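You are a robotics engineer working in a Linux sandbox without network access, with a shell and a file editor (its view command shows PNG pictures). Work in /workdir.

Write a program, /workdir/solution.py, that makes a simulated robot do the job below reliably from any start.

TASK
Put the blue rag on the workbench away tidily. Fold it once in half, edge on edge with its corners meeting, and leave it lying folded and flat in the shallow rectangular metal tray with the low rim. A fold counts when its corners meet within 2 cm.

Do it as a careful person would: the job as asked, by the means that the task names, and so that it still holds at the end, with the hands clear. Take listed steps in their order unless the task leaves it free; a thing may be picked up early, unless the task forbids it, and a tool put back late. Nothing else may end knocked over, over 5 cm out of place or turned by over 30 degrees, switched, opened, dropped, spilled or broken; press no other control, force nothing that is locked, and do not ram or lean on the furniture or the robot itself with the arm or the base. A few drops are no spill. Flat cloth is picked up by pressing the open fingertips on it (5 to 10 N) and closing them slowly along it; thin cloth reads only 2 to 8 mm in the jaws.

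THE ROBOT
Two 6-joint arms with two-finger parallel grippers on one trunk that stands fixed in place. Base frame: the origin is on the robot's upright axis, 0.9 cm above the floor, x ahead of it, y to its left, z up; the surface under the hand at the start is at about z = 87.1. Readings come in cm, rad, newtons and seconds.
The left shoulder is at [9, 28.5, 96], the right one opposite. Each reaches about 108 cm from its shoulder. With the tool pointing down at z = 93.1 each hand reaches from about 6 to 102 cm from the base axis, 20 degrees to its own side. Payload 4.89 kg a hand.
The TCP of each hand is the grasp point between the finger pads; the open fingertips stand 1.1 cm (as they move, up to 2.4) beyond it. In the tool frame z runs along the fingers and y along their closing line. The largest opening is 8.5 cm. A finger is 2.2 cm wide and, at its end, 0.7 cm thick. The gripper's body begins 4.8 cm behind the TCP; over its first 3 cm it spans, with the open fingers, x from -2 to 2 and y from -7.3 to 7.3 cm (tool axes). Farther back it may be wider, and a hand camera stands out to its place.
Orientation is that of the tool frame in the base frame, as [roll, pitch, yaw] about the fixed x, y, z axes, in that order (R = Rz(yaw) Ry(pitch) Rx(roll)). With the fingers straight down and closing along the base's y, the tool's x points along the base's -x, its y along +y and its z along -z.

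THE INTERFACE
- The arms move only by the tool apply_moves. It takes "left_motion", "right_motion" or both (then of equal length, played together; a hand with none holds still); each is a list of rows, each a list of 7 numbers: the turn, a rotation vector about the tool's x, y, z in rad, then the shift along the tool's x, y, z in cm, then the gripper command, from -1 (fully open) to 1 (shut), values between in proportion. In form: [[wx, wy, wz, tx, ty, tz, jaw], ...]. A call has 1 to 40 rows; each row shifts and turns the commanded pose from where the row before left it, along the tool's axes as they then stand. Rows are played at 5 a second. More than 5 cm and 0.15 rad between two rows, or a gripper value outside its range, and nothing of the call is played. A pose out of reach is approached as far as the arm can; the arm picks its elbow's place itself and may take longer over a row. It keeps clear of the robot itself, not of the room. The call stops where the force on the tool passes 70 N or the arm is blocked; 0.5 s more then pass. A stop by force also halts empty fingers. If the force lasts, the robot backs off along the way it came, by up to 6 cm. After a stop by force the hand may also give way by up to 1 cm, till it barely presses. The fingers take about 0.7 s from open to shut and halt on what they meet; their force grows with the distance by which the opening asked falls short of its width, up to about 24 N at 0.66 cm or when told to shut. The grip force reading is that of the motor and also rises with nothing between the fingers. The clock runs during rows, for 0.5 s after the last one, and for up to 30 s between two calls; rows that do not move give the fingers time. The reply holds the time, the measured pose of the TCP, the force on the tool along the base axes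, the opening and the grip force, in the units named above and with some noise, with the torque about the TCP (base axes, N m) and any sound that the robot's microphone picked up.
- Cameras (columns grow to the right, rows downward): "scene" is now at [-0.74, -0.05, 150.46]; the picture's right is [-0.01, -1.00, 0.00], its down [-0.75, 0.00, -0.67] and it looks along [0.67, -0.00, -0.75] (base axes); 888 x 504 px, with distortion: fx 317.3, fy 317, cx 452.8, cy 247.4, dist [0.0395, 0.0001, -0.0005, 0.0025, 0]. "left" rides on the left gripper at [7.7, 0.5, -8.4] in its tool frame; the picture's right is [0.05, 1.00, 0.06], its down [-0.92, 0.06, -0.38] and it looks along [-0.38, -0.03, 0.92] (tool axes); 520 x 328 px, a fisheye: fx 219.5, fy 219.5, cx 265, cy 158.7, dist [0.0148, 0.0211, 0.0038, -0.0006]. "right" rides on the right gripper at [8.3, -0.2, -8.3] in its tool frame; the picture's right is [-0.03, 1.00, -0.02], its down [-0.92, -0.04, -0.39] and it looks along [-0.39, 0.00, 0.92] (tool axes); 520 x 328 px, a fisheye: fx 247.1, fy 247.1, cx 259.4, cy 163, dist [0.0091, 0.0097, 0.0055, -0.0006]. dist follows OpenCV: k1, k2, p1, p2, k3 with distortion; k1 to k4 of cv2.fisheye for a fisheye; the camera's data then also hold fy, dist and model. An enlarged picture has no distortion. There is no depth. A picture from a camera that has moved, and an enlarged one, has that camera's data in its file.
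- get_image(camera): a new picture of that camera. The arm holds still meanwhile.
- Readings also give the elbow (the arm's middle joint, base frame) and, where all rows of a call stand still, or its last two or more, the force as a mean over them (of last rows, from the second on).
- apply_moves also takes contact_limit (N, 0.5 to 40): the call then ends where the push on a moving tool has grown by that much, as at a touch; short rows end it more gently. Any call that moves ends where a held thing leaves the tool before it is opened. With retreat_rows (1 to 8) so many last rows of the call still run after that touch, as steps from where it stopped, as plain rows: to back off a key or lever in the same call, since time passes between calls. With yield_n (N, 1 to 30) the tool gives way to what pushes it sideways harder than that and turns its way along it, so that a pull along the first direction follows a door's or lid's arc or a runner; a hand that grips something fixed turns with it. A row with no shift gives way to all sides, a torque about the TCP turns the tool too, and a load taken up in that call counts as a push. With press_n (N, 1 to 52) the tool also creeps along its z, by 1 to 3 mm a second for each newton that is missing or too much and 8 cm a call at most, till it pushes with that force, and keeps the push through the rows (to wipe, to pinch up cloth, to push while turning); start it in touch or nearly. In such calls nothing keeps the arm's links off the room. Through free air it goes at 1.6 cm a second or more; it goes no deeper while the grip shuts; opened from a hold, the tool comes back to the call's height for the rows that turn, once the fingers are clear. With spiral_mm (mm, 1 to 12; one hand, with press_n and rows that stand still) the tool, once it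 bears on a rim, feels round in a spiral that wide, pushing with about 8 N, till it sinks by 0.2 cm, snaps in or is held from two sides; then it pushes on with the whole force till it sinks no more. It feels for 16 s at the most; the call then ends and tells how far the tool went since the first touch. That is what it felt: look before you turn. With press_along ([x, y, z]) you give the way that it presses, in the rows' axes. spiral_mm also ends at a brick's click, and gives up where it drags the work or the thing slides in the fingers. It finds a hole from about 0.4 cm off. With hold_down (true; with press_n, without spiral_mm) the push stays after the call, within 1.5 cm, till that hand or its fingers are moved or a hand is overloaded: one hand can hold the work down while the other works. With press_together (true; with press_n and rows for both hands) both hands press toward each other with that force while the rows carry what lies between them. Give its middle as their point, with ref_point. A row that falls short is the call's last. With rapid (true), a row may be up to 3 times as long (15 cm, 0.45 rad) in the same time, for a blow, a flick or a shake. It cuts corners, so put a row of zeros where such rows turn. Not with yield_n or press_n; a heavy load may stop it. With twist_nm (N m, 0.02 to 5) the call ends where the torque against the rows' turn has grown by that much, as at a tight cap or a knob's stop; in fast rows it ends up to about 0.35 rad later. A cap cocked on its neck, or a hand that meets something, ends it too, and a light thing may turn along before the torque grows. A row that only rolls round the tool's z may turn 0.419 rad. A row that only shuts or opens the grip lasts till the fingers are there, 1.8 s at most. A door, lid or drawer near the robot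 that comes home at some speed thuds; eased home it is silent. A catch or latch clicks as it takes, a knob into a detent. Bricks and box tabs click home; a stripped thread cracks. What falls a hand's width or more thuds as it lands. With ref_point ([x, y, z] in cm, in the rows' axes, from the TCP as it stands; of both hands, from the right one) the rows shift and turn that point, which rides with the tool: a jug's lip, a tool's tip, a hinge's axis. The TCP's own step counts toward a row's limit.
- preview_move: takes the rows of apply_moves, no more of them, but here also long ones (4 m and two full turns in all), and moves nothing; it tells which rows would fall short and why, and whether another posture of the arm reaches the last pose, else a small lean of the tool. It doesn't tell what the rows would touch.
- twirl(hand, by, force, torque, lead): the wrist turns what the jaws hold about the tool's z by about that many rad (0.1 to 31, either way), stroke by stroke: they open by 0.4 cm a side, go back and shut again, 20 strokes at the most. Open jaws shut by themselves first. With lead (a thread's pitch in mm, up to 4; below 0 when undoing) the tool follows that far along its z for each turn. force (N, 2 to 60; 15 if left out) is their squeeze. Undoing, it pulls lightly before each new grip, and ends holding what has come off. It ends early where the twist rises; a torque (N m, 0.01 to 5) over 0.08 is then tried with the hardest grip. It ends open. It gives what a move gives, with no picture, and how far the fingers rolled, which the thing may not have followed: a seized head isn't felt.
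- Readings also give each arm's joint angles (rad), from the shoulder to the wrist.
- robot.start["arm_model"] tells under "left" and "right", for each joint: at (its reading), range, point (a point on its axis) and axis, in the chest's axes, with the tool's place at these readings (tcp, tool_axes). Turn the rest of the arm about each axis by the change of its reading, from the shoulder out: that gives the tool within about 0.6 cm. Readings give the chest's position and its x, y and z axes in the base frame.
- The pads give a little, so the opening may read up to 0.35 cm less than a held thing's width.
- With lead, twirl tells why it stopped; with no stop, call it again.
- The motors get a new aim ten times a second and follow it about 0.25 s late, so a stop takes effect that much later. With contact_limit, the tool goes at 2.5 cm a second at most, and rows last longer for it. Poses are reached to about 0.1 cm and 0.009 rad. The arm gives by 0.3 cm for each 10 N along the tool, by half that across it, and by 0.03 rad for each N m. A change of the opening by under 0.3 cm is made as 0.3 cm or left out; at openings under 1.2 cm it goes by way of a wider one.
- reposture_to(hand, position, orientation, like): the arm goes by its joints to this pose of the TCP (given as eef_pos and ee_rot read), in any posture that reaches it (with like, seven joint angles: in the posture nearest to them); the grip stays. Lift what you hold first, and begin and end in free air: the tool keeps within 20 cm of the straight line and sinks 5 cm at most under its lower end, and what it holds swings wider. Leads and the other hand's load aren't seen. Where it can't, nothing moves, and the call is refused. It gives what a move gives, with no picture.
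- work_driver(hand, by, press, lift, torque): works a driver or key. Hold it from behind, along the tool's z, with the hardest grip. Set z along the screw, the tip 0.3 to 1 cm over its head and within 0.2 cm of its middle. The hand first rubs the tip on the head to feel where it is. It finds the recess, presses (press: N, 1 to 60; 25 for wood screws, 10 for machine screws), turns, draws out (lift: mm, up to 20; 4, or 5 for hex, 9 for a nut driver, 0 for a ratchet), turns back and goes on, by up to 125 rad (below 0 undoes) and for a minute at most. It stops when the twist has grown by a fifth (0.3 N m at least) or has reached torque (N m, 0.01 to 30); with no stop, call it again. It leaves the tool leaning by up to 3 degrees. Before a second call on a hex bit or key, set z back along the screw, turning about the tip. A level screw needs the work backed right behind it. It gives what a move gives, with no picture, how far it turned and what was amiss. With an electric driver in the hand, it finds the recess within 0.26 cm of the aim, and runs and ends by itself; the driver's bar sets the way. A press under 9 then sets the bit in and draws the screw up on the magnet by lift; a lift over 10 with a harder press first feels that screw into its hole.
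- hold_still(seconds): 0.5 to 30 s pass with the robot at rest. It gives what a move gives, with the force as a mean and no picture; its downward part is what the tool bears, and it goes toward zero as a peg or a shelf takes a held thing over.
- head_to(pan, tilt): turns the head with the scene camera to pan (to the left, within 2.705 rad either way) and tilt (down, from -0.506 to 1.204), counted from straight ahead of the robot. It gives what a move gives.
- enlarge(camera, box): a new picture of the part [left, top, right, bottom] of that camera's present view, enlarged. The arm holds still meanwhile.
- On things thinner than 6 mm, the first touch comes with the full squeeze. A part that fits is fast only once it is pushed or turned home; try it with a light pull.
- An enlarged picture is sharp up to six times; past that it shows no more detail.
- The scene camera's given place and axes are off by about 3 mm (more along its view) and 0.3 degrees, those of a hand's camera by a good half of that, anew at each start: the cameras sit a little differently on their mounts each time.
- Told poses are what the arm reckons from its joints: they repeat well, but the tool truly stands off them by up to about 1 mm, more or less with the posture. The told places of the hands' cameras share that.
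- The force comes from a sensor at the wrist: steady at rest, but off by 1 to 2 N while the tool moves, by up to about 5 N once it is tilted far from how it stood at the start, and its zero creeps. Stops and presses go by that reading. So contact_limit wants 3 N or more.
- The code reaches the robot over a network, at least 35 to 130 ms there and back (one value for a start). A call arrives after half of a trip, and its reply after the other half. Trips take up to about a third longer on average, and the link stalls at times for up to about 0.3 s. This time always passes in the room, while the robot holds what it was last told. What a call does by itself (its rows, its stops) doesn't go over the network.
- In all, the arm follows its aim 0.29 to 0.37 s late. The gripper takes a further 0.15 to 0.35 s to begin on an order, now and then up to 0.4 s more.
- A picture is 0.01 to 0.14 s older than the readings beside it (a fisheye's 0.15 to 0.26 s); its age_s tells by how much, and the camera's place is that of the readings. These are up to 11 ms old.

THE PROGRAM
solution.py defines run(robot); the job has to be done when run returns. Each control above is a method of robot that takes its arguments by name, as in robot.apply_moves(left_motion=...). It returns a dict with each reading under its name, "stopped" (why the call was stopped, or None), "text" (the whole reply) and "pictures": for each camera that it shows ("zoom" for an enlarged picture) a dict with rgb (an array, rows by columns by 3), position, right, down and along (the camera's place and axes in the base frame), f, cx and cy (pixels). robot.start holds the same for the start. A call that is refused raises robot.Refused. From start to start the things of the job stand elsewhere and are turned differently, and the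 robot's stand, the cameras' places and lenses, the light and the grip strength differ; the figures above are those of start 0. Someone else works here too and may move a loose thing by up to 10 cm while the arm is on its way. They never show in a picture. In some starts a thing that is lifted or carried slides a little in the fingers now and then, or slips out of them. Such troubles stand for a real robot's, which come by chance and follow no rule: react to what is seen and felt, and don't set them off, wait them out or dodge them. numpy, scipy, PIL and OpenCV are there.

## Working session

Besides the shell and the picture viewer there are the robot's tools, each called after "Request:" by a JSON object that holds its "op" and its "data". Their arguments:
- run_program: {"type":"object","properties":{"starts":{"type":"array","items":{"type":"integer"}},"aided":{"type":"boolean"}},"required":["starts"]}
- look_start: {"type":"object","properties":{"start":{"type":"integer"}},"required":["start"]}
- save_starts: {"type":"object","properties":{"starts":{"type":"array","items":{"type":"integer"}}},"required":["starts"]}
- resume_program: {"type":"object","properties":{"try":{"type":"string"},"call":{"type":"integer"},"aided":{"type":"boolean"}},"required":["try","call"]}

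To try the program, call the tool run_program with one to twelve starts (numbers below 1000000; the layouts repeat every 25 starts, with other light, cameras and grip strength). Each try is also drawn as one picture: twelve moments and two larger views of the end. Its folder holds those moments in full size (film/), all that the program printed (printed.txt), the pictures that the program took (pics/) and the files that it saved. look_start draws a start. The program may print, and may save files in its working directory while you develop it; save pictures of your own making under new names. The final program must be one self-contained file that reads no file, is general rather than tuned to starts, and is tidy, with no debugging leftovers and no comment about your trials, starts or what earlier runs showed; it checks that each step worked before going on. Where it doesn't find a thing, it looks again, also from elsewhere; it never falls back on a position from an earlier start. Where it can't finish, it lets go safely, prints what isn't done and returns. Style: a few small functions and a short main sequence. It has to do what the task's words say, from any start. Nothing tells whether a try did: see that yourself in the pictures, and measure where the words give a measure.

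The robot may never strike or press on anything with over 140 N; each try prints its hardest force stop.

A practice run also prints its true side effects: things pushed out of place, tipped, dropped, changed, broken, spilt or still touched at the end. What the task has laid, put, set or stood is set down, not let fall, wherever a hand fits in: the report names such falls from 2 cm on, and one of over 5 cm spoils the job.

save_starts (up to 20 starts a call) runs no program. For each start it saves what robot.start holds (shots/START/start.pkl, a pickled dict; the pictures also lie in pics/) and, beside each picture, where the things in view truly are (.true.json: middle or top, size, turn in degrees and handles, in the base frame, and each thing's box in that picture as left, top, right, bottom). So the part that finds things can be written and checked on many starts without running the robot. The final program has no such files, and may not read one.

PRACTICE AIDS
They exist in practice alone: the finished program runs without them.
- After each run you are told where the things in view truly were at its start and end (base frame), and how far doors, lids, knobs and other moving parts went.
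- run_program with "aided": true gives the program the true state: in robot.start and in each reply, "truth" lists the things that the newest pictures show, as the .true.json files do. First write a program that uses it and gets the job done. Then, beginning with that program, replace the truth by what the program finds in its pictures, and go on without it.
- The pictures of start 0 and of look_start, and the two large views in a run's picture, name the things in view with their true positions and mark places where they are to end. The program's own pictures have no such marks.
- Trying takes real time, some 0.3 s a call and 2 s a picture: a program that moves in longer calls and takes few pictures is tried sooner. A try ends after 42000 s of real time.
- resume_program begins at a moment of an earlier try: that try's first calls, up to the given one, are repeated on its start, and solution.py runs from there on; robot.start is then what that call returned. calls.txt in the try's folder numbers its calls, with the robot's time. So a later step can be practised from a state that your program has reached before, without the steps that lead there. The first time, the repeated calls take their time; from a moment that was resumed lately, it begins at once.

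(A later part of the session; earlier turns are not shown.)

```bash
cd /workdir && cat src/b_arm.py && cat src/c_act.py && cat dev/build.sh && cat dev/hook.py
```

```text
# ---------------------------------------------------------------- the arms

TIP = 2.4        # from the TCP to the ends of the shut fingers
WIDEST = 8.5
STRETCH = 80.5   # from shoulder to wrist, a little short of the straight arm


@dataclass
class Pose:
    tip: np.ndarray
    rotation: Rotation
    opening: float

    @property
    def tcp(self):
        return self.tip - self.rotation.apply([0, 0, TIP])

    def moved(self, shift=0.0, opening=None):
        return Pose(self.tip + shift, self.rotation, self.opening if opening is None else opening)


def turn(yaw):
    return Rotation.from_rotvec(UP * yaw)


def lean(toward, angle):
    """The turn that swings the fingertips toward a level direction."""
    return Rotation.from_rotvec(at_height(-angle * left_of(toward), 0))


def fingers_down(yaw=0.0):
    """Fingers closing across the direction yaw, with the camera behind them."""
    return Rotation.from_euler("xyz", [np.pi, 0, np.pi + yaw])


def shoulder(hand):
    return np.array([6.0, 42.0 * SIDE[hand], 96.0])


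def wrist_joints(hand, pose):
    """The centres of the three wrist joints, from the forearm to the hand."""
    fingers = pose.rotation.apply(UP)
    last = pose.tcp - 24.2 * fingers
    out = (last - shoulder(hand))[:2]
    swing = heading(out) + SIDE[hand] * np.arcsin(13.4 / np.linalg.norm(out))
    across = at_height(left_of(direction(swing)), 0)
    middle = last - 10 * unit(np.cross(fingers, across))
    return middle + 12.7 * SIDE[hand] * across, middle, last


def in_reach(hand, pose):
    return dist(wrist_joints(hand, pose)[0], shoulder(hand)) <= STRETCH


def reaching(hand, pose):
    """The pose, leant away from the shoulder as little as brings it within reach."""
    outward = unit((pose.tip - shoulder(hand))[:2])
    for angle in np.arange(0, 0.9, 0.02):
        leant = Pose(pose.tip, lean(outward, angle) * pose.rotation, pose.opening)
        if in_reach(hand, leant):
            break
    return leant


def arm_spheres(hand, pose):
    """Spheres that cover the wrist, the gripper and its camera: centres and radii."""
    x, y, z = pose.rotation.as_matrix().T
    first, middle, last = wrist_joints(hand, pose)
    body = pose.tcp - 11 * z
    rods = [(first, middle, 4), (1.2 * middle - 0.2 * last, last, 4), (last - 2 * z, body + 2 * z, 4.2),
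            (body - 4.5 * x, body + 8.5 * x + 1.6 * z, 2.2), (body + 4 * z - 5 * y, body + 4 * z + 5 * y, 2)]
    return np.concatenate([np.linspace(a, b, 12) for a, b, _ in rods]), np.repeat([r[2] for r in rods], 12)


def gap_between(poses):
    (a, ra), (b, rb) = (arm_spheres(hand, poses[hand]) for hand in SIDE)
    return (dist(a[:, None], b) - ra[:, None] - rb).min()


def rows_between(a, b, count):
    spin = (a.rotation.inv() * b.rotation).as_rotvec() / count
    shift = (b.tcp - a.tcp) / count
    jaw = np.clip(1 - 2 * b.opening / WIDEST, -1, 1)
    frames = (a.rotation * Rotation.from_rotvec(spin * i) for i in range(count))
    return [[float(v) for v in (*spin, *frame.inv().apply(shift), jaw)] for frame in frames]


class Arms:
    """Moves the hands through poses of the base frame and keeps the latest readings."""

    def __init__(self, robot):
        self.robot = robot
        self.readings = robot.start
        self.openings = dict.fromkeys(SIDE, WIDEST)

    def pose(self, hand):
        rotation = Rotation.from_euler("xyz", self.readings[hand + "_ee_rot"])
        tip = np.array(self.readings[hand + "_eef_pos"]) + rotation.apply([0, 0, TIP])
        return Pose(tip, rotation, self.openings[hand])

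    def holds(self, hand):
        return self.openings[hand] == 0 and self.readings[hand + "_grip_width"] > 0.1

    def move(self, *waypoints, step=3.5, **options):
        """Passes through waypoints, each a pose by hand; tells why it stopped, or None."""
        previous = {hand: self.pose(hand) for hand in waypoints[0]}
        rows = {hand: [] for hand in previous}
        for poses in waypoints:
            count = 1 + int(max(max(dist(a.tcp, poses[hand].tcp) / step,
                                    (a.rotation.inv() * poses[hand].rotation).magnitude() / 0.12)
                                for hand, a in previous.items()))
            for hand in rows:
                rows[hand] += rows_between(previous[hand], poses[hand], count)
            previous = poses
        while any(rows.values()):
            self.readings = self.robot.apply_moves(
                **{hand + "_motion": rows[hand][:40] for hand in rows}, **options)
            rows = {hand: [] if self.readings["stopped"] else rows[hand][40:] for hand in rows}
        self.openings.update({hand: pose.opening for hand, pose in previous.items()})
        return self.readings["stopped"]

    def go(self, *waypoints, step=3.5):
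        """A move through free air, which has to arrive."""
        waypoints = [{hand: reaching(hand, p) for hand, p in poses.items()} for poses in waypoints]
        stopped = self.move(*waypoints, step=step)
        if stopped or any(dist(self.pose(h).tip, p.tip) > 1.5 for h, p in waypoints[-1].items()):
            raise Setback(stopped or "a hand did not get where it was sent")

    def picture(self, camera):
        return self.robot.get_image(camera=camera)["pictures"][camera]

    def close_up(self, camera, centre, z, reach=21.0):
        """An enlarged picture of the bench around a place."""
        whole = self.picture(camera)
        around = centre + reach * np.array(list(product((-1, 0, 1), repeat=2)))
        pixels = np.clip(project(whole, at_height(around, z)), 0, whole["rgb"].shape[1::-1])
        box = [int(v) for v in (*pixels.min(axis=0), *pixels.max(axis=0))]
        return self.robot.enlarge(camera=camera, box=box)["pictures"]["zoom"]


# ---------------------------------------------------------------- looking

@dataclass
class Bench:
    """What has been learnt about this workbench."""
    z: float               # height of its top
    spot: np.ndarray       # where the rag first lay, so there is room to work on it
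    rag_size: float = RAG_SIZE
    folded: bool = False   # the rag was last laid down from a fold along its middle


def viewing_pose(hand, target, z, aside=0.0):
    """A pose whose camera sees the bench around the target, clear of the fingers."""
    for angle in np.arange(0.05, 0.7, 0.05):
        rotation = lean(AHEAD, angle) * fingers_down()
        tip = at_height(target + [0, aside], z) - rotation.apply([2.4, 0, 28.8])
        pose = Pose(tip, rotation, WIDEST)
        if in_reach(hand, pose):
            break
    return pose


def parked(hand, z):
    return Pose(np.array([52.0, 34.0 * SIDE[hand], z + 28]), fingers_down(), WIDEST)


def spot_rag(arms, z):
    """The rag's rough place by the head camera, which looks around until it shows."""
    for pan, tilt in ((-0.1, 0.7), (0.3, 0.8), (-0.5, 0.8), (0.0, 1.0)):
        arms.robot.head_to(pan=pan, tilt=tilt)
        pictures = [arms.picture(camera) for camera in ("scene", *SIDE)]
        for other in pictures[1:]:
            rag = find_rag([pictures[0], other], z)
            if rag:
                return rag.centre
        arms.go({hand: parked(hand, z) for hand in SIDE})
    raise Setback("the rag is not to be seen on the bench")


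def rag_pictures(arms, near, z):
    """Close-ups from both hands, taken again until they are centred on the rag."""
    for _ in range(4):
        arms.go({hand: viewing_pose(hand, near, z, 12 * SIDE[hand]) for hand in SIDE})
        pictures = [arms.close_up(hand, near, z) for hand in SIDE]
        rag = find_rag(pictures, z)
        if rag and dist(rag.centre, near) < 3.5:
            return pictures
        near = rag.centre if rag else spot_rag(arms, z)
    raise Setback("there is no clear view of the rag")


def survey(arms):
    z = BENCH_HEIGHTS.mean()
    pictures = rag_pictures(arms, spot_rag(arms, z), z)
    z = stereo_height(pictures, BENCH_HEIGHTS, 0.5)
    z = stereo_height(pictures, z + np.arange(-0.5, 0.6, 0.1), 0.25) - 0.4
    rag = find_rag(pictures, z)
    size = np.clip(np.sort(rag.sides)[2] + 0.4, 0.92 * RAG_SIZE, 1.08 * RAG_SIZE)
    return Bench(z, (rag.outline.min(axis=0) + rag.outline.max(axis=0)) / 2, size)


def look_at_rag(arms, bench, near):
    return find_rag(rag_pictures(arms, near, bench.z + 0.2), bench.z + 0.2)


def look_at_tray(arms, bench):
    """Sights the tray from the hand or the head, then measures it from straight above."""
    for lookout in ([0, -30], [-8, -40], [8, -20], [0, 15]):
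        rough = find_tray(arms.picture("right"), bench.z) or find_tray(arms.picture("scene"), bench.z)
        near = rough.centre if rough else bench.spot + lookout
        arms.go({"left": parked("left", bench.z), "right": viewing_pose("right", near, bench.z)})
        tray = find_tray(arms.close_up("right", near, bench.z), bench.z)
        if tray and dist(tray.centre, near) < 5:
            return tray
    raise Setback("the tray is not to be seen")


def misfit(picture, rag, z):
    """The area near a hand's camera where the rag is not as it was seen before."""
    view = plan_view(picture, z)
    blue = blueness(view)
    near = dist(plan_grid(), picture["position"][:2]) < 17
    slack = np.ones((9, 9), np.uint8)
    appeared = (blue > 0.2) & (cv2.dilate(rag.mask, slack) == 0)
    vanished = (blue < -0.05) & (view.max(axis=2) > 110) & (cv2.erode(rag.mask, slack) > 0)
    return ((appeared | vanished) & near).sum() * CELL ** 2


# ---------------------------------------------------------------- handling cloth

def pinch_poses(points, yaw, z, opening):
    """The most upright poses over the points that close along yaw and keep the arms apart."""
    along = direction(yaw)

    def choices(hand):
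        usual = direction(-0.6 * SIDE[hand])
        facing = left_of(along) * np.sign(left_of(along) @ usual)
        for angle in np.arange(-0.5, 0.51, 0.1):
            rotation = lean(facing, angle) * fingers_down(heading(facing))
            pose = Pose(at_height(points[hand], z + 1.1 * abs(np.sin(angle))), rotation, opening)
            if in_reach(hand, pose.moved(6 * UP)):
                yield abs(angle), pose
    for choice in sorted(product(*map(choices, points)), key=lambda c: sum(a * a for a, _ in c)):
        poses = {hand: pose for hand, (_, pose) in zip(points, choice)}
        if len(poses) == 1 or gap_between(poses) > 2.5:
            return poses
    return None


def pinch(arms, rag, poses, z, tolerance):
    """Presses the fingertips on the rag and shuts them slowly, so that it rises between them."""
    def shifted(up=0.0, opening=None):
        return {hand: pose.moved(up * UP, opening) for hand, pose in poses.items()}
    arms.go(shifted(18), shifted(5))
    if not arms.move(shifted(-2), step=0.4, contact_limit=4):
        raise Setback("the fingers felt no bench")
    if any(arms.pose(hand).tip[2] > pose.tip[2] + 1.2 for hand, pose in poses.items()):
        raise Setback("a hand met something above the rag")
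    if max(misfit(arms.picture(hand), rag, z) for hand in poses) > tolerance:
        raise Setback("the rag has moved")
    poses = {hand: arms.pose(hand) for hand in poses}
    opening = min(pose.opening for pose in poses.values())
    openings = [opening] * 5 + list(np.arange(1.25, opening - 0.35, 0.45)[::-1]) + [0, 0]
    arms.move(*(shifted(opening=o) for o in openings), press_n=7)
    if not all(arms.holds(hand) for hand in poses):
        raise Setback("the fingers caught no cloth")


class Hold:
    """The rag in one or both hands, which move as one; yaw points from them into the cloth."""

    def __init__(self, arms, hands, yaw):
        self.arms, self.yaw = arms, yaw
        tips = np.array([arms.pose(hand).tip for hand in hands])
        self.place, self.z = tips.mean(axis=0)[:2], tips[:, 2].mean()
        self.span = dist(tips[0, :2], tips[-1, :2])
        self.rotations = {hand: turn(-yaw) * arms.pose(hand).rotation for hand in hands}

    def poses(self, place, z, yaw, tilt=0.0, opening=0.0):
        along = direction(yaw)
        return {hand: Pose(at_height(place + left_of(along) * SIDE[hand] * self.span / 2, z),
                           lean(along, tilt) * turn(yaw) * rotation, opening)
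                for hand, rotation in self.rotations.items()}

    def follow(self, waypoints, step):
        self.arms.go(*waypoints, step=step)
        if not all(self.arms.holds(hand) for hand in self.rotations):
            raise Setback("the rag slipped out")

    def bring(self, place, z, yaw):
        start, end = np.array([*self.place, self.z, self.yaw]), np.array([*place, z, yaw])
        count = 1 + int(max(dist(start[:3], end[:3]) / 1.8, abs(yaw - self.yaw) / 0.08))
        self.follow([self.poses(p[:2], p[2], p[3]) for p in np.linspace(start, end, count + 1)[1:]], 3.5)
        self.place, self.z, self.yaw = place, z, yaw

    def lay(self, end, floor, hang, drag):
        """Touches the hanging rag's hem down, pays the rest out backward to end, and lets go."""
        def at(ahead, up, tilt, opening=0.0):
            return self.poses(end + direction(self.yaw) * ahead, floor + up, self.yaw, tilt, opening)
        self.follow([at(hang + drag + 1, hang + 1.5, 0.3), at(hang + drag - 2, hang - 1.5, 0.4),
                     at(drag + 0.5, 2, 0.45), at(0, 0.7, 0.45)], 1.3)
        self.arms.go(at(-0.5, 1.3, 0.45, 2.5))
        self.arms.go(at(-3, 3.5, 0.45, 2.5), at(-4, 14, 0.2, 4), step=1.8)


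# ---------------------------------------------------------------- the steps

def is_open(rag, size):
    return (np.abs(rag.sides - size).max() < 2.0 and rag.skew() < 1.5
            and rag.raggedness() < 1.8 and rag.area > 0.9 * size ** 2)


def is_folded(rag, size):
    short, _, long, _ = np.sort(rag.sides)
    return (short > size / 2 - 2 and long > size - 2 and rag.width < size / 2 + 1.8
            and rag.length < size + 1.5 and rag.raggedness() < 1.8)


def edge_grips(rag, size):
    """Pairs of corners that may be the ends of one edge: (doubt, left one, right one)."""
    wide = rag.inner_angles(6.0)
    for i, j in permutations(rag.corners, 2):
        left, right = rag.outline[i], rag.outline[j]
        inward = unit(left_of(right - left))
        between = np.roll(rag.outline, -i, axis=0)[:(j - i) % len(rag.outline) + 1]
        bend = np.abs((between - left) @ inward).max()
        odd = sum(max(0, abs(a[k] - 1.53) - 0.2) for k in (i, j) for a in (rag.angles, wide))
        doubt = abs(dist(left, right) - size) + max(0, bend - 1) + 5 * odd + 0.8 * abs(heading(inward))
        if abs(heading(inward)) < 2.2 and 16 < dist(left, right) < size + 1.5:
            yield doubt, left, right


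def spread(arms, bench, rag):
    """Hangs the rag from two neighbouring corners, so that it falls open, and lays it out."""
    size = bench.rag_size
    for doubt, left, right in sorted(edge_grips(rag, size), key=lambda grip: grip[0]):
        across = unit(left - right)
        inward = -left_of(across)
        points = {"left": left + 0.8 * inward - 1.7 * across, "right": right + 0.8 * inward + 1.7 * across}
        poses = pinch_poses(points, heading(inward), bench.z, 3.0)
        if poses:
            break
    else:
        raise Setback("no two corners of the rag can be taken")
    pinch(arms, rag, poses, bench.z, 25)
    hold = Hold(arms, SIDE, heading(inward))
    floor, hang = hold.z, size - 2
    bench.z += hold.z - np.mean([pose.tip[2] for pose in poses.values()])
    end = bench.spot - AHEAD * (size / 2 - 0.5)
    hold.bring(hold.place + 3 * inward, floor + 10, hold.yaw)
    hold.bring(hold.place + 5 * inward, floor + hang + 3, hold.yaw)
    hold.bring(end + AHEAD * (hang + 2), floor + hang + 3, 0.0)
    hold.lay(end, floor, hang, 1.5)
    return bench.spot


def fold(arms, bench, rag):
    """Lifts the open rag by both ends of its midline and lays the doubled halves down."""
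    near_right, far_right, far_left, near_left = rag.quad
    left, right = (near_left + far_left) / 2, (near_right + far_right) / 2
    across = unit(left - right)
    yaw = heading(-left_of(across))
    poses = pinch_poses({"left": left - 2.3 * across, "right": right + 2.3 * across}, yaw, bench.z, 3.0)
    if not poses:
        raise Setback("the rag's midline is out of reach")
    pinch(arms, rag, poses, bench.z, 25)
    hold = Hold(arms, SIDE, yaw)
    floor, hang = hold.z, bench.rag_size / 2 - 1.6
    bench.z += hold.z - np.mean([pose.tip[2] for pose in poses.values()])
    end = bench.spot - AHEAD * 8
    hold.bring(hold.place, floor + hang + 4, yaw)
    hold.bring(end + AHEAD * (hang + 4), floor + hang + 3, 0.0)
    hold.lay(end, floor, hang, 1.5)
    bench.folded = True
    return end + AHEAD * 5


def carry(arms, bench, rag, tray):
    """Takes the folded rag by the middle of one end and lays it lengthwise in the tray."""
    first = np.argmin(rag.sides[:2] + rag.sides[2:])
    ends = ((rag.quad + np.roll(rag.quad, -1, axis=0)) / 2)[first::2]
    held, free = sorted(ends, key=lambda p: p @ direction(0.9))
    inward = unit(free - held)
    poses = pinch_poses({"right": held + 1.3 * inward}, heading(inward), bench.z, 4.0)
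    if not poses:
        raise Setback("the folded rag is out of reach")
    pinch(arms, rag, poses, bench.z, 25)
    hold = Hold(arms, ["right"], heading(inward))
    floor, hang = bench.z + 0.35, bench.rag_size - 1.8
    along = tray.axis * np.sign(tray.axis @ direction(0.9))
    end = tray.centre - along * (bench.rag_size / 2 - 1.8)
    hold.bring(hold.place + 2 * inward, floor + 10, hold.yaw)
    hold.bring(hold.place - 3 * inward, floor + hang + 4, hold.yaw)
    hold.bring(end + along * (hang - 2), floor + hang + 4, heading(along))
    hold.lay(end, floor, hang, 0.0)
    return tray.centre


def run(robot):
    arms = Arms(robot)
    bench = survey(arms)
    near = bench.spot
    for _ in range(6):
        rag = look_at_rag(arms, bench, near)
        if bench.folded and is_folded(rag, bench.rag_size):
            tray = look_at_tray(arms, bench)
            if tray.margin(rag.outline) > 0.4:
                print("done")
                return
            near = carry(arms, bench, rag, tray)
        elif is_open(rag, bench.rag_size):
            near = fold(arms, bench, rag)
        else:
            near = spread(arms, bench, rag)
#!/bin/bash
# build.sh -> final; build.sh dev/hook.py [...] -> with logging
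cd /workdir; cat src/a_see.py src/b_arm.py src/c_act.py "$@" > solution.py; python3 -c "import solution"


# ================= development hook
import pickle as _pk, traceback as _tb, re as _re
np.set_printoptions(precision=1, suppress=True, linewidth=250)
def _log(*a):
    with open("log.txt", "a") as f: f.write(" ".join(map(str, a)) + "\n")
class _Spy:
    def __init__(s, r): s.r = r; s.start = r.start; s.Refused = r.Refused; s.n = 0; s.seen = None
    def __getattr__(s, name):
        def call(**kw):
            rep = getattr(s.r, name)(**kw); s.n += 1
            if name == "apply_moves":
                hs = [h for h in SIDE if h + "_motion" in kw]
                _log(f"  {s.n} t={rep['time']} n={len(kw[hs[0]+'_motion'])}", {k: v for k, v in kw.items() if "motion" not in k} or "",
                     *[f"{h[0]}{rep[h+'_eef_pos']} F{np.array(rep[h+'_ft_force'])} w{rep[h+'_grip_width']} g{rep[h+'_grip_force']}" for h in hs],
                     *[l[:150] for l in rep["text"].split("head pan")[-1].split("\n")[1:] if "as was asked" not in l and not l.startswith("truth")], *_re.findall(r"sound.*", rep["text"]))
            elif "truth" in rep and name in ("enlarge", "get_image"):
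                t = [x for x in rep["truth"] if x["name"] == "blue rag"]
                if t and str(t[0]["own_corners"]) != s.seen:
                    t = t[0]; s.seen = str(t["own_corners"]); _log(f"  {s.n} TRUE", t["own_corners"], t["top_z"], t["lies_open"])
            return rep
        return call
def _wrap(name, show):
    f = globals()[name]
    def g(*a, **k):
        if show is None: _log(name.upper())
        r = f(*a, **k)
        if show: _log(name, show(r, *a))
        return r
    globals()[name] = g
_looks = []
def _show_rag(r, *a):
    return r and f"c{r.centre} A{r.area:.0f} sides{r.sides} box {r.length:.1f}x{r.width:.1f} rag{r.raggedness():.1f} skew{r.skew():.1f} ang{np.degrees(r.angles[r.corners]).astype(int)}"
def _keep(p, arms, near, z, *a):
    _looks.append((p, near, z, arms.robot.seen)); _pk.dump(_looks, open("looks.pkl", "wb")); return len(_looks) - 1
_wrap("look_at_rag", _show_rag); _wrap("rag_pictures", _keep)
_wrap("survey", lambda r, *a: r); _wrap("look_at_tray", lambda r, *a: f"{r.centre} {np.degrees(heading(r.axis)):.0f} {r.size} {r.score:.2f}"); _wrap("misfit", lambda r, *a: np.round(r, 1))
for _n in ("spread", "fold", "carry", "let_go", "draw_out", "put_down"):
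    if _n in globals(): _wrap(_n, None)
_run = run
def run(robot):
    try: _run(_Spy(robot))
    except Exception as e:
        _log(_tb.format_exc()); print("EXC", repr(e)[:200])
```

```bash
cd /workdir && cut -c1-260 runs/008_start8/log.txt; cat dev/looks.py; ls runs/008_start8 runs/008_start8/film
```

```text
  2 TRUE [[68.2, -0.4, 88.1], [91.9, 2.7, 88.1], [89.0, 26.7, 88.1], [65.3, 23.7, 88.2]] 88.3 1.0
  5 t=4.5 n=8  l[77.87, 25.74, 119.08] F[-0.5  0.3 -1.2] w8.51 g0.1 r[73.11, 1.8, 118.85] F[ 0.6  0.  -1.3] w8.51 g0.1
rag_pictures 0
survey Bench(z=88.6, spot=array([78.4, 13.2]), rag_size=np.float64(23.851253705188185), folded=False)
  10 t=6.8 n=1  l[79.25, 25.19, 120.0] F[0.2 0.  0.3] w8.51 g0.1 r[74.58, 1.25, 119.78] F[ 0.5 -0.2 -1. ] w8.51 g0.0
rag_pictures 1
look_at_rag c[78.5 13.6] A550 sides[23.1 23.5 23.1 23.5] box 24.6x24.2 rag1.0 skew0.3 ang[84 98 86 78]
FOLD
  15 t=12.2 n=18  l[77.25, 22.54, 95.99] F[0.  0.4 0.5] w3.04 g0.0 r[79.32, 3.54, 96.01] F[ 0.2  0.  -0.4] w3.0 g0.1
  16 t=16.0 n=18 {'contact_limit': 4} l[77.23, 22.5, 90.53] F[1.2 0.7 2.3] w3.04 g0.3 r[79.37, 3.68, 90.62] F[-0.2 -0.1  1.1] w3.0 g0.6
  17 TRUE [[68.2, -0.3, 88.1], [91.9, 2.7, 88.2], [89.0, 26.7, 88.1], [65.3, 23.7, 88.2]] 88.3 1.0
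misfit 1.2
  18 TRUE [[68.2, -0.4, 88.1], [91.9, 2.7, 88.2], [89.0, 26.7, 88.1], [65.3, 23.6, 88.2]] 88.3 1.0
misfit 0.8
  19 t=39.5 n=11 {'press_n': 7} l[77.26, 22.45, 90.6] F[ 0.6 -0.7  6.8] w0.15 g79.6 r[79.35, 3.73, 90.67] F[0.2 2.  5.5] w0.21 g79.4
  20 t=41.7 n=8  l[77.31, 22.42, 104.59] F[ 1.  -1.  -0.1] w0.15 g79.8 r[79.25, 3.59, 104.47] F[ 0.1  2.2 -0.6] w0.21 g79.6
  21 t=43.2 n=4  l[84.73, 22.56, 103.99] F[ 0.2 -0.4  0.4] w0.15 g79.8 r[84.26, 3.54, 104.05] F[ 0.6  1.6 -0.6] w0.21 g80.4
  22 t=47.4 n=18  l[69.4, 22.67, 91.03] F[ 0.4 -2.3  0.3] w0.15 g79.8 r[69.45, 3.71, 91.04] F[ 1.6  3.  -1.1] w0.21 g79.7
  23 t=48.9 n=1  l[68.89, 22.65, 91.66] F[-0.1  0.9  0.3] w2.49 g0.0 r[68.86, 3.76, 91.69] F[ 1.3  0.  -1.6] w2.49 g0.1
  24 t=51.1 n=8  l[65.95, 22.62, 104.61] F[ 0.6  1.  -0.3] w3.95 g0.1 r[65.9, 3.9, 104.52] F[ 0.5  0.4 -0.9] w4.01 g0.1
  25 t=54.5 n=14  l[76.2, 25.24, 119.71] F[ 1.  -0.1 -0.1] w8.51 g0.0 r[73.11, 1.18, 119.76] F[ 0.1 -0.2 -0.4] w8.51 g0.0
  26 TRUE [[79.8, 0.5, 88.1], [81.1, 1.1, 88.1], [80.7, 25.3, 88.1], [80.1, 24.7, 88.1]] 89.9 0.53
rag_pictures 2
look_at_rag c[75.  13.2] A280 sides[11.9 23.2 11.7 23.2] box 24.3x12.6 rag0.8 skew0.3 ang[99 95 84 80]
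  31 t=57.9 n=8  l[52.01, 34.11, 118.71] F[0.2 0.3 0.7] w8.51 g0.3 r[80.27, -13.75, 119.41] F[0.  0.5 0. ] w8.51 g0.1
look_at_tray [ 82.6 -13.7] 10 [28.6 19.7] 0.66
CARRY
  34 t=61.3 n=10  r[74.82, 2.89, 95.63] F[-0.1 -0.6  0.3] w4.05 g0.1
  35 t=64.9 n=18 {'contact_limit': 4} r[74.79, 2.92, 90.55] F[ 0.  -0.1  0.9] w4.05 g0.2
  36 TRUE [[79.8, 0.5, 88.1], [81.1, 1.2, 88.1], [80.7, 25.3, 88.1], [80.1, 24.7, 88.1]] 89.8 0.53
misfit 0.2
  37 t=70.1 n=13 {'press_n': 7} r[74.88, 2.97, 90.72] F[0.2 1.3 7.2] w0.29 g79.5
  38 t=71.9 n=6  r[74.83, 4.94, 100.61] F[ 0.4 -0.2 -0.2] w0.29 g79.4
  39 t=74.7 n=10  r[74.66, 1.86, 117.11] F[ 0.2  0.2 -1.1] w0.29 g79.6
  40 t=79.1 n=18  r[91.42, -12.32, 116.64] F[ 1.   0.7 -1.7] w0.29 g79.8
  41 t=85.7 n=30  r[71.62, -15.42, 91.48] F[ 1.7  0.3 -0.7] w0.29 g79.4
  42 t=87.2 n=1  r[71.1, -15.68, 92.0] F[ 2.1  0.6 -1.2] w2.49 g0.1
  43 t=89.4 n=8  r[68.19, -16.26, 104.98] F[ 0.9  0.3 -0.7] w4.01 g0.2
  44 t=92.7 n=13  l[75.58, -1.67, 118.88] F[ 0.1  0.2 -0.1] w8.51 g0.1 r[81.89, -25.75, 119.81] F[0.2 0.4 0. ] w8.51 g0.0
  45 TRUE [[69.6, -19.1, 88.5], [70.2, -21.5, 88.5], [94.0, -18.3, 88.5], [93.3, -17.9, 88.5]] 90.1 0.52
rag_pictures 3
look_at_rag c[ 82.  -14.4] A282 sides[24.  11.4 24.7 10.9] box 25.4x12.8 rag1.5 skew1.7 ang[99 81 90 90]
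SPREAD
  49 t=96.7 n=11  l[71.22, -20.51, 95.9] F[-0.5  0.2  0.5] w3.0 g0.1 r[91.83, -17.65, 95.53] F[0.4 0.4 0.1] w3.0 g0.0
  50 t=100.0 n=18 {'contact_limit': 4} l[71.25, -20.48, 91.21] F[0.5 1.3 1.3] w3.0 g0.2 r[91.86, -17.63, 91.11] F[ 0.7 -0.2  1.7] w3.0 g0.0
  51 TRUE [[69.6, -19.2, 88.5], [70.1, -21.6, 88.5], [94.0, -18.2, 88.6], [93.3, -17.8, 88.5]] 90.2 0.52
misfit 0.2
misfit 17.2
  53 t=118.1 n=11 {'press_n': 7} l[71.32, -20.44, 91.24] F[-0.2  0.1  6.9] w0.21 g24.0 r[91.88, -17.56, 91.14] F[-0.4 -0.2  6.3] w0.25 g79.6
  54 t=119.9 n=6  l[70.95, -17.45, 100.7] F[ 0.8  0.  -0.2] w0.21 g24.0 r[91.47, -14.71, 100.8] F[-0.5 -0.1 -0.9] w0.25 g79.0
  55 t=121.0 n=9  l[70.91, -16.88, 102.7] F[-0.5  0.6  0.1] w0.21 g23.9 r[91.28, -14.15, 102.78] F[ 0.  -0.2  0.2] w0.25 g79.3 stops so far: 1 stopped in row 3 (left hand): the arm was blocked (arm near the other arm); the commanded pose is now the measured on
Traceback (most recent call last):
  File "solution.py", line 693, in run
    try: _run(_Spy(robot))
         ~~~~^^^^^^^^^^^^^
  File "solution.py", line 650, in run
    near = spread(arms, bench, rag)
  File "solution.py", line 678, in g
    r = f(*a, **k)
  File "solution.py", line 587, in spread
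    hold.bring(hold.place + 5 * inward, floor + hang + 3, hold.yaw)
    ~~~~~~~~~~^^^^^^^^^^^^^^^^^^^^^^^^^^^^^^^^^^^^^^^^^^^^^^^^^^^^^
  File "solution.py", line 529, in bring
    self.follow([self.poses(p[:2], p[2], p[3]) for p in np.linspace(start, end, count + 1)[1:]], 3.5)
    ~~~~~~~~~~~^^^^^^^^^^^^^^^^^^^^^^^^^^^^^^^^^^^^^^^^^^^^^^^^^^^^^^^^^^^^^^^^^^^^^^^^^^^^^^^^^^^^^^
  File "solution.py", line 522, in follow
    self.arms.go(*waypoints, step=step)
    ~~~~~~~~~~~~^^^^^^^^^^^^^^^^^^^^^^^
  File "solution.py", line 363, in go
    raise Setback(stopped or "a hand did not get where it was sent")
<run_path>.Setback: stopped in row 3 (left hand): the arm was blocked (arm near the other arm); the commanded pose is now the measured one

# looks.py run-dirs... : one row of plan views per try -> dev/s.png
import sys, pickle, os
sys.path.insert(0,'/workdir'); exec(open('/workdir/src/a_see.py').read())
rows=[]; S=int(os.environ.get('S',220)); N=int(os.environ.get('N',8))
for d in sys.argv[1:]:
    ims=[]
    for k,(p,near,z,seen) in enumerate(pickle.load(open(d+'/looks.pkl','rb'))):
        im=plan_view(p[1],z).copy(); r=find_rag(p,z)
        px=lambda q: tuple(int(v) for v in np.round((np.array(q[:2])-PLAN_ORIGIN)/CELL))
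        if r:
            for q in r.outline[r.corners]: cv2.circle(im,px(q),3,(255,255,0),1)
        for q in eval(seen or '[]'): cv2.circle(im,px(q),1,(255,0,0),-1)
        im=cv2.getRectSubPix(im,(260,260),px(r.centre if r else near)).transpose(1,0,2)[::-1,::-1,::-1]
        im=cv2.resize(im,(S,S),interpolation=cv2.INTER_AREA); cv2.putText(im,d.split('start')[-1]+':'+str(k),(3,14),0,.5,(0,0,255),1); ims.append(im)
    rows+=ims
while len(rows)%N: rows.append(rows[0]*0)
cv2.imwrite('/workdir/dev/s.png',np.vstack([np.hstack(rows[k:k+N]) for k in range(0,len(rows),N)]))
runs/008_start8:
calls.txt
film
film.png
log.txt
looks.pkl
pics
printed.txt
solution.py

runs/008_start8/film:
00_0s.png
01_1s.png
02_12s.png
03_39s.png
04_47s.png
05_55s.png
06_70s.png
07_79s.png
08_86s.png
09_93s.png
10_118s.png
11_121s.png
```

```bash
cd /workdir && for s in 5 12 4; do echo "== $s"; grep -v "^  [0-9]* t=" runs/008_start$s/log.txt | cut -c1-220 | grep -v "^  File\|^    " ; done
```

```text
== 5
  2 TRUE [[65.4, -12.8, 88.5], [77.9, 4.0, 89.5], [87.2, 13.0, 88.5], [63.4, 11.3, 88.6]] 90.1 0.85
rag_pictures 0
survey Bench(z=88.19999999999999, spot=array([76., -0.]), rag_size=np.float64(24.137146422451224), folded=False)
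rag_pictures 1
look_at_rag c[74.9  2.1] A461 sides[26.8 11.4 23.4 23.9] box 24.6x24.5 rag2.0 skew6.5 ang[ 82 129  96  88]
SPREAD
  17 TRUE [[65.4, -12.8, 88.5], [77.9, 4.1, 89.3], [87.2, 12.9, 88.5], [63.4, 11.3, 88.6]] 89.6 0.86
misfit 2.0
misfit 0.0
  27 TRUE [[62.7, -11.8, 88.5], [85.5, -12.4, 88.5], [86.1, 11.7, 88.5], [63.5, 11.7, 88.5]] 89.3 1.0
rag_pictures 2
look_at_rag c[74.1  0.1] A542 sides[22.3 23.5 22.9 23. ] box 24.3x24.3 rag1.0 skew0.4 ang[ 85  96 100  88]
FOLD
misfit 3.3
misfit 0.2
  42 TRUE [[78.2, -11.6, 88.5], [78.0, -12.1, 88.6], [78.4, 11.7, 88.5], [75.9, 12.0, 89.2]] 89.9 0.52
rag_pictures 3
look_at_rag c[72.6  0.2] A269 sides[10.9 22.8 11.5 22.8] box 24.1x12.4 rag1.0 skew1.8 ang[ 86 108  89  94]
look_at_tray [ 68.5 -32.1] 80 [28.3 19.5] 0.53
CARRY
misfit 0.4
  61 TRUE [[72.4, -44.6, 88.9], [69.9, -44.5, 88.9], [76.3, -23.0, 88.9], [73.3, -22.4, 89.5]] 90.1 0.51
rag_pictures 4
look_at_rag c[ 68.4 -33.1] A281 sides[11.1 21.6 11.8 23.2] box 24.5x12.9 rag1.6 skew0.4 ang[120  99  93  96]
SPREAD
misfit 1.6
misfit 0.9
  77 TRUE [[74.1, -11.6, 88.5], [72.6, -12.7, 88.5], [73.9, 11.2, 88.5], [70.6, 11.9, 89.2]] 90.2 0.5
rag_pictures 5
look_at_rag c[67.9  0. ] A254 sides[10.3 21.3 10.8 23. ] box 23.8x12.3 rag1.1 skew0.9 ang[115 109  89  83]
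SPREAD
  88 TRUE [[74.1, -11.6, 88.5], [72.5, -12.7, 88.5], [73.9, 11.2, 88.5], [70.6, 11.9, 89.3]] 90.2 0.5
misfit 2.7
misfit 0.3
  98 TRUE [[74.2, -12.0, 88.6], [71.9, -13.0, 88.5], [73.7, 10.9, 89.0], [71.3, 11.7, 89.4]] 90.1 0.49
rag_pictures 6
look_at_rag c[68.  -0.4] A253 sides[10.6 22.  11.1 23.2] box 24.3x11.5 rag1.2 skew0.7 ang[107 102  78  75 137]
SPREAD
  109 TRUE [[74.2, -12.0, 88.6], [71.9, -13.0, 88.5], [73.7, 10.9, 88.9], [71.3, 11.7, 89.4]] 90.1 0.5
misfit 1.9
misfit 0.0
== 12
  2 TRUE [[66.2, -11.0, 87.5], [90.2, -11.3, 87.5], [90.2, 12.8, 87.5], [71.7, 6.4, 88.1]] 89.4 0.98
rag_pictures 0
survey Bench(z=86.8, spot=array([78.7,  1. ]), rag_size=np.float64(24.403502067423826), folded=False)
rag_pictures 1
look_at_rag c[79.1  0.6] A544 sides[23.7 23.8 23.1 18.6] box 24.8x24.6 rag4.1 skew4.2 ang[ 83  95 135 126  78]
SPREAD
  22 TRUE [[66.2, -11.0, 87.5], [90.1, -11.3, 87.5], [90.2, 12.8, 87.5], [71.6, 6.5, 88.3]] 89.5 0.97
misfit 1.2
misfit 0.6
Traceback (most recent call last):
<run_path>.Setback: a hand did not get where it was sent

== 4
  2 TRUE [[62.1, -14.2, 87.5], [80.1, -15.6, 87.5], [85.8, 7.7, 87.5], [62.2, 10.0, 87.6]] 90.8 0.92
rag_pictures 0
survey Bench(z=87.0, spot=array([74.2, -2.4]), rag_size=np.float64(24.06962916598146), folded=False)
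rag_pictures 1
look_at_rag c[73.2 -1.6] A508 sides[18.  23.6 23.5 24.1] box 25.7x23.6 rag1.9 skew0.8 ang[96 84 81 54]
SPREAD
  17 TRUE [[62.2, -14.2, 87.5], [80.1, -15.6, 87.5], [85.8, 7.7, 87.5], [62.2, 10.0, 87.6]] 90.8 0.92
misfit 4.1
  18 TRUE [[62.1, -14.2, 87.5], [80.1, -15.6, 87.5], [85.8, 7.7, 87.5], [62.2, 10.0, 87.6]] 90.8 0.92
misfit 0.0
  27 TRUE [[61.3, -14.2, 87.7], [84.1, -13.7, 87.5], [83.4, 10.0, 87.5], [61.3, 9.3, 87.5]] 88.7 0.99
rag_pictures 2
look_at_rag c[72.4 -1.8] A542 sides[22.9 22.9 22.4 23.2] box 24.3x24.2 rag1.1 skew0.2 ang[ 83 100  98  83]
FOLD
  33 TRUE [[61.4, -14.2, 87.7], [84.1, -13.7, 87.5], [83.4, 10.0, 87.5], [61.3, 9.3, 87.5]] 88.7 0.99
misfit 3.2
misfit 0.0
  42 TRUE [[76.4, -13.8, 88.2], [76.0, -14.3, 87.9], [75.8, 9.6, 88.4], [73.4, 9.2, 88.5]] 89.3 0.52
rag_pictures 3
look_at_rag c[70.7 -2.1] A272 sides[11.2 23.  11.4 23.3] box 24.3x12.3 rag0.8 skew1.1 ang[ 93 100  85  92]
look_at_tray [ 75.3 -28.3] 6 [28.4 19.6] 0.74
CARRY
  52 TRUE [[76.4, -13.8, 88.2], [76.0, -14.3, 88.0], [75.8, 9.6, 88.4], [73.4, 9.2, 88.5]] 89.3 0.51
misfit 0.0
  61 TRUE [[62.2, -35.0, 88.4], [61.7, -34.0, 87.9], [85.4, -32.8, 89.1], [84.8, -30.4, 89.2]] 90.0 0.5
rag_pictures 4
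look_at_rag c[ 74.2 -28.8] A274 sides[23.2 11.1 23.8 10.4] box 24.4x13.1 rag1.8 skew0.5 ang[97 87 88 89]
SPREAD
Traceback (most recent call last):
<run_path>.Setback: a hand did not get where it was sent
```

```bash
cd /workdir && S=300 N=6 python3 dev/looks.py runs/008_start8 runs/008_start5 runs/008_start4 runs/008_start12; ls dev; nproc
```

```text
base.py
build.sh
e1.py
e2.py
e3.py
e4.py
e5.py
e6.py
feas.py
geo.py
hook.py
kin.py
looks.py
m1.png
m2.png
m3.png
m3.py
mk.sh
mont.py
s.png
sheet.py
v1.py
v2.py
v3.py
which.py
2
```

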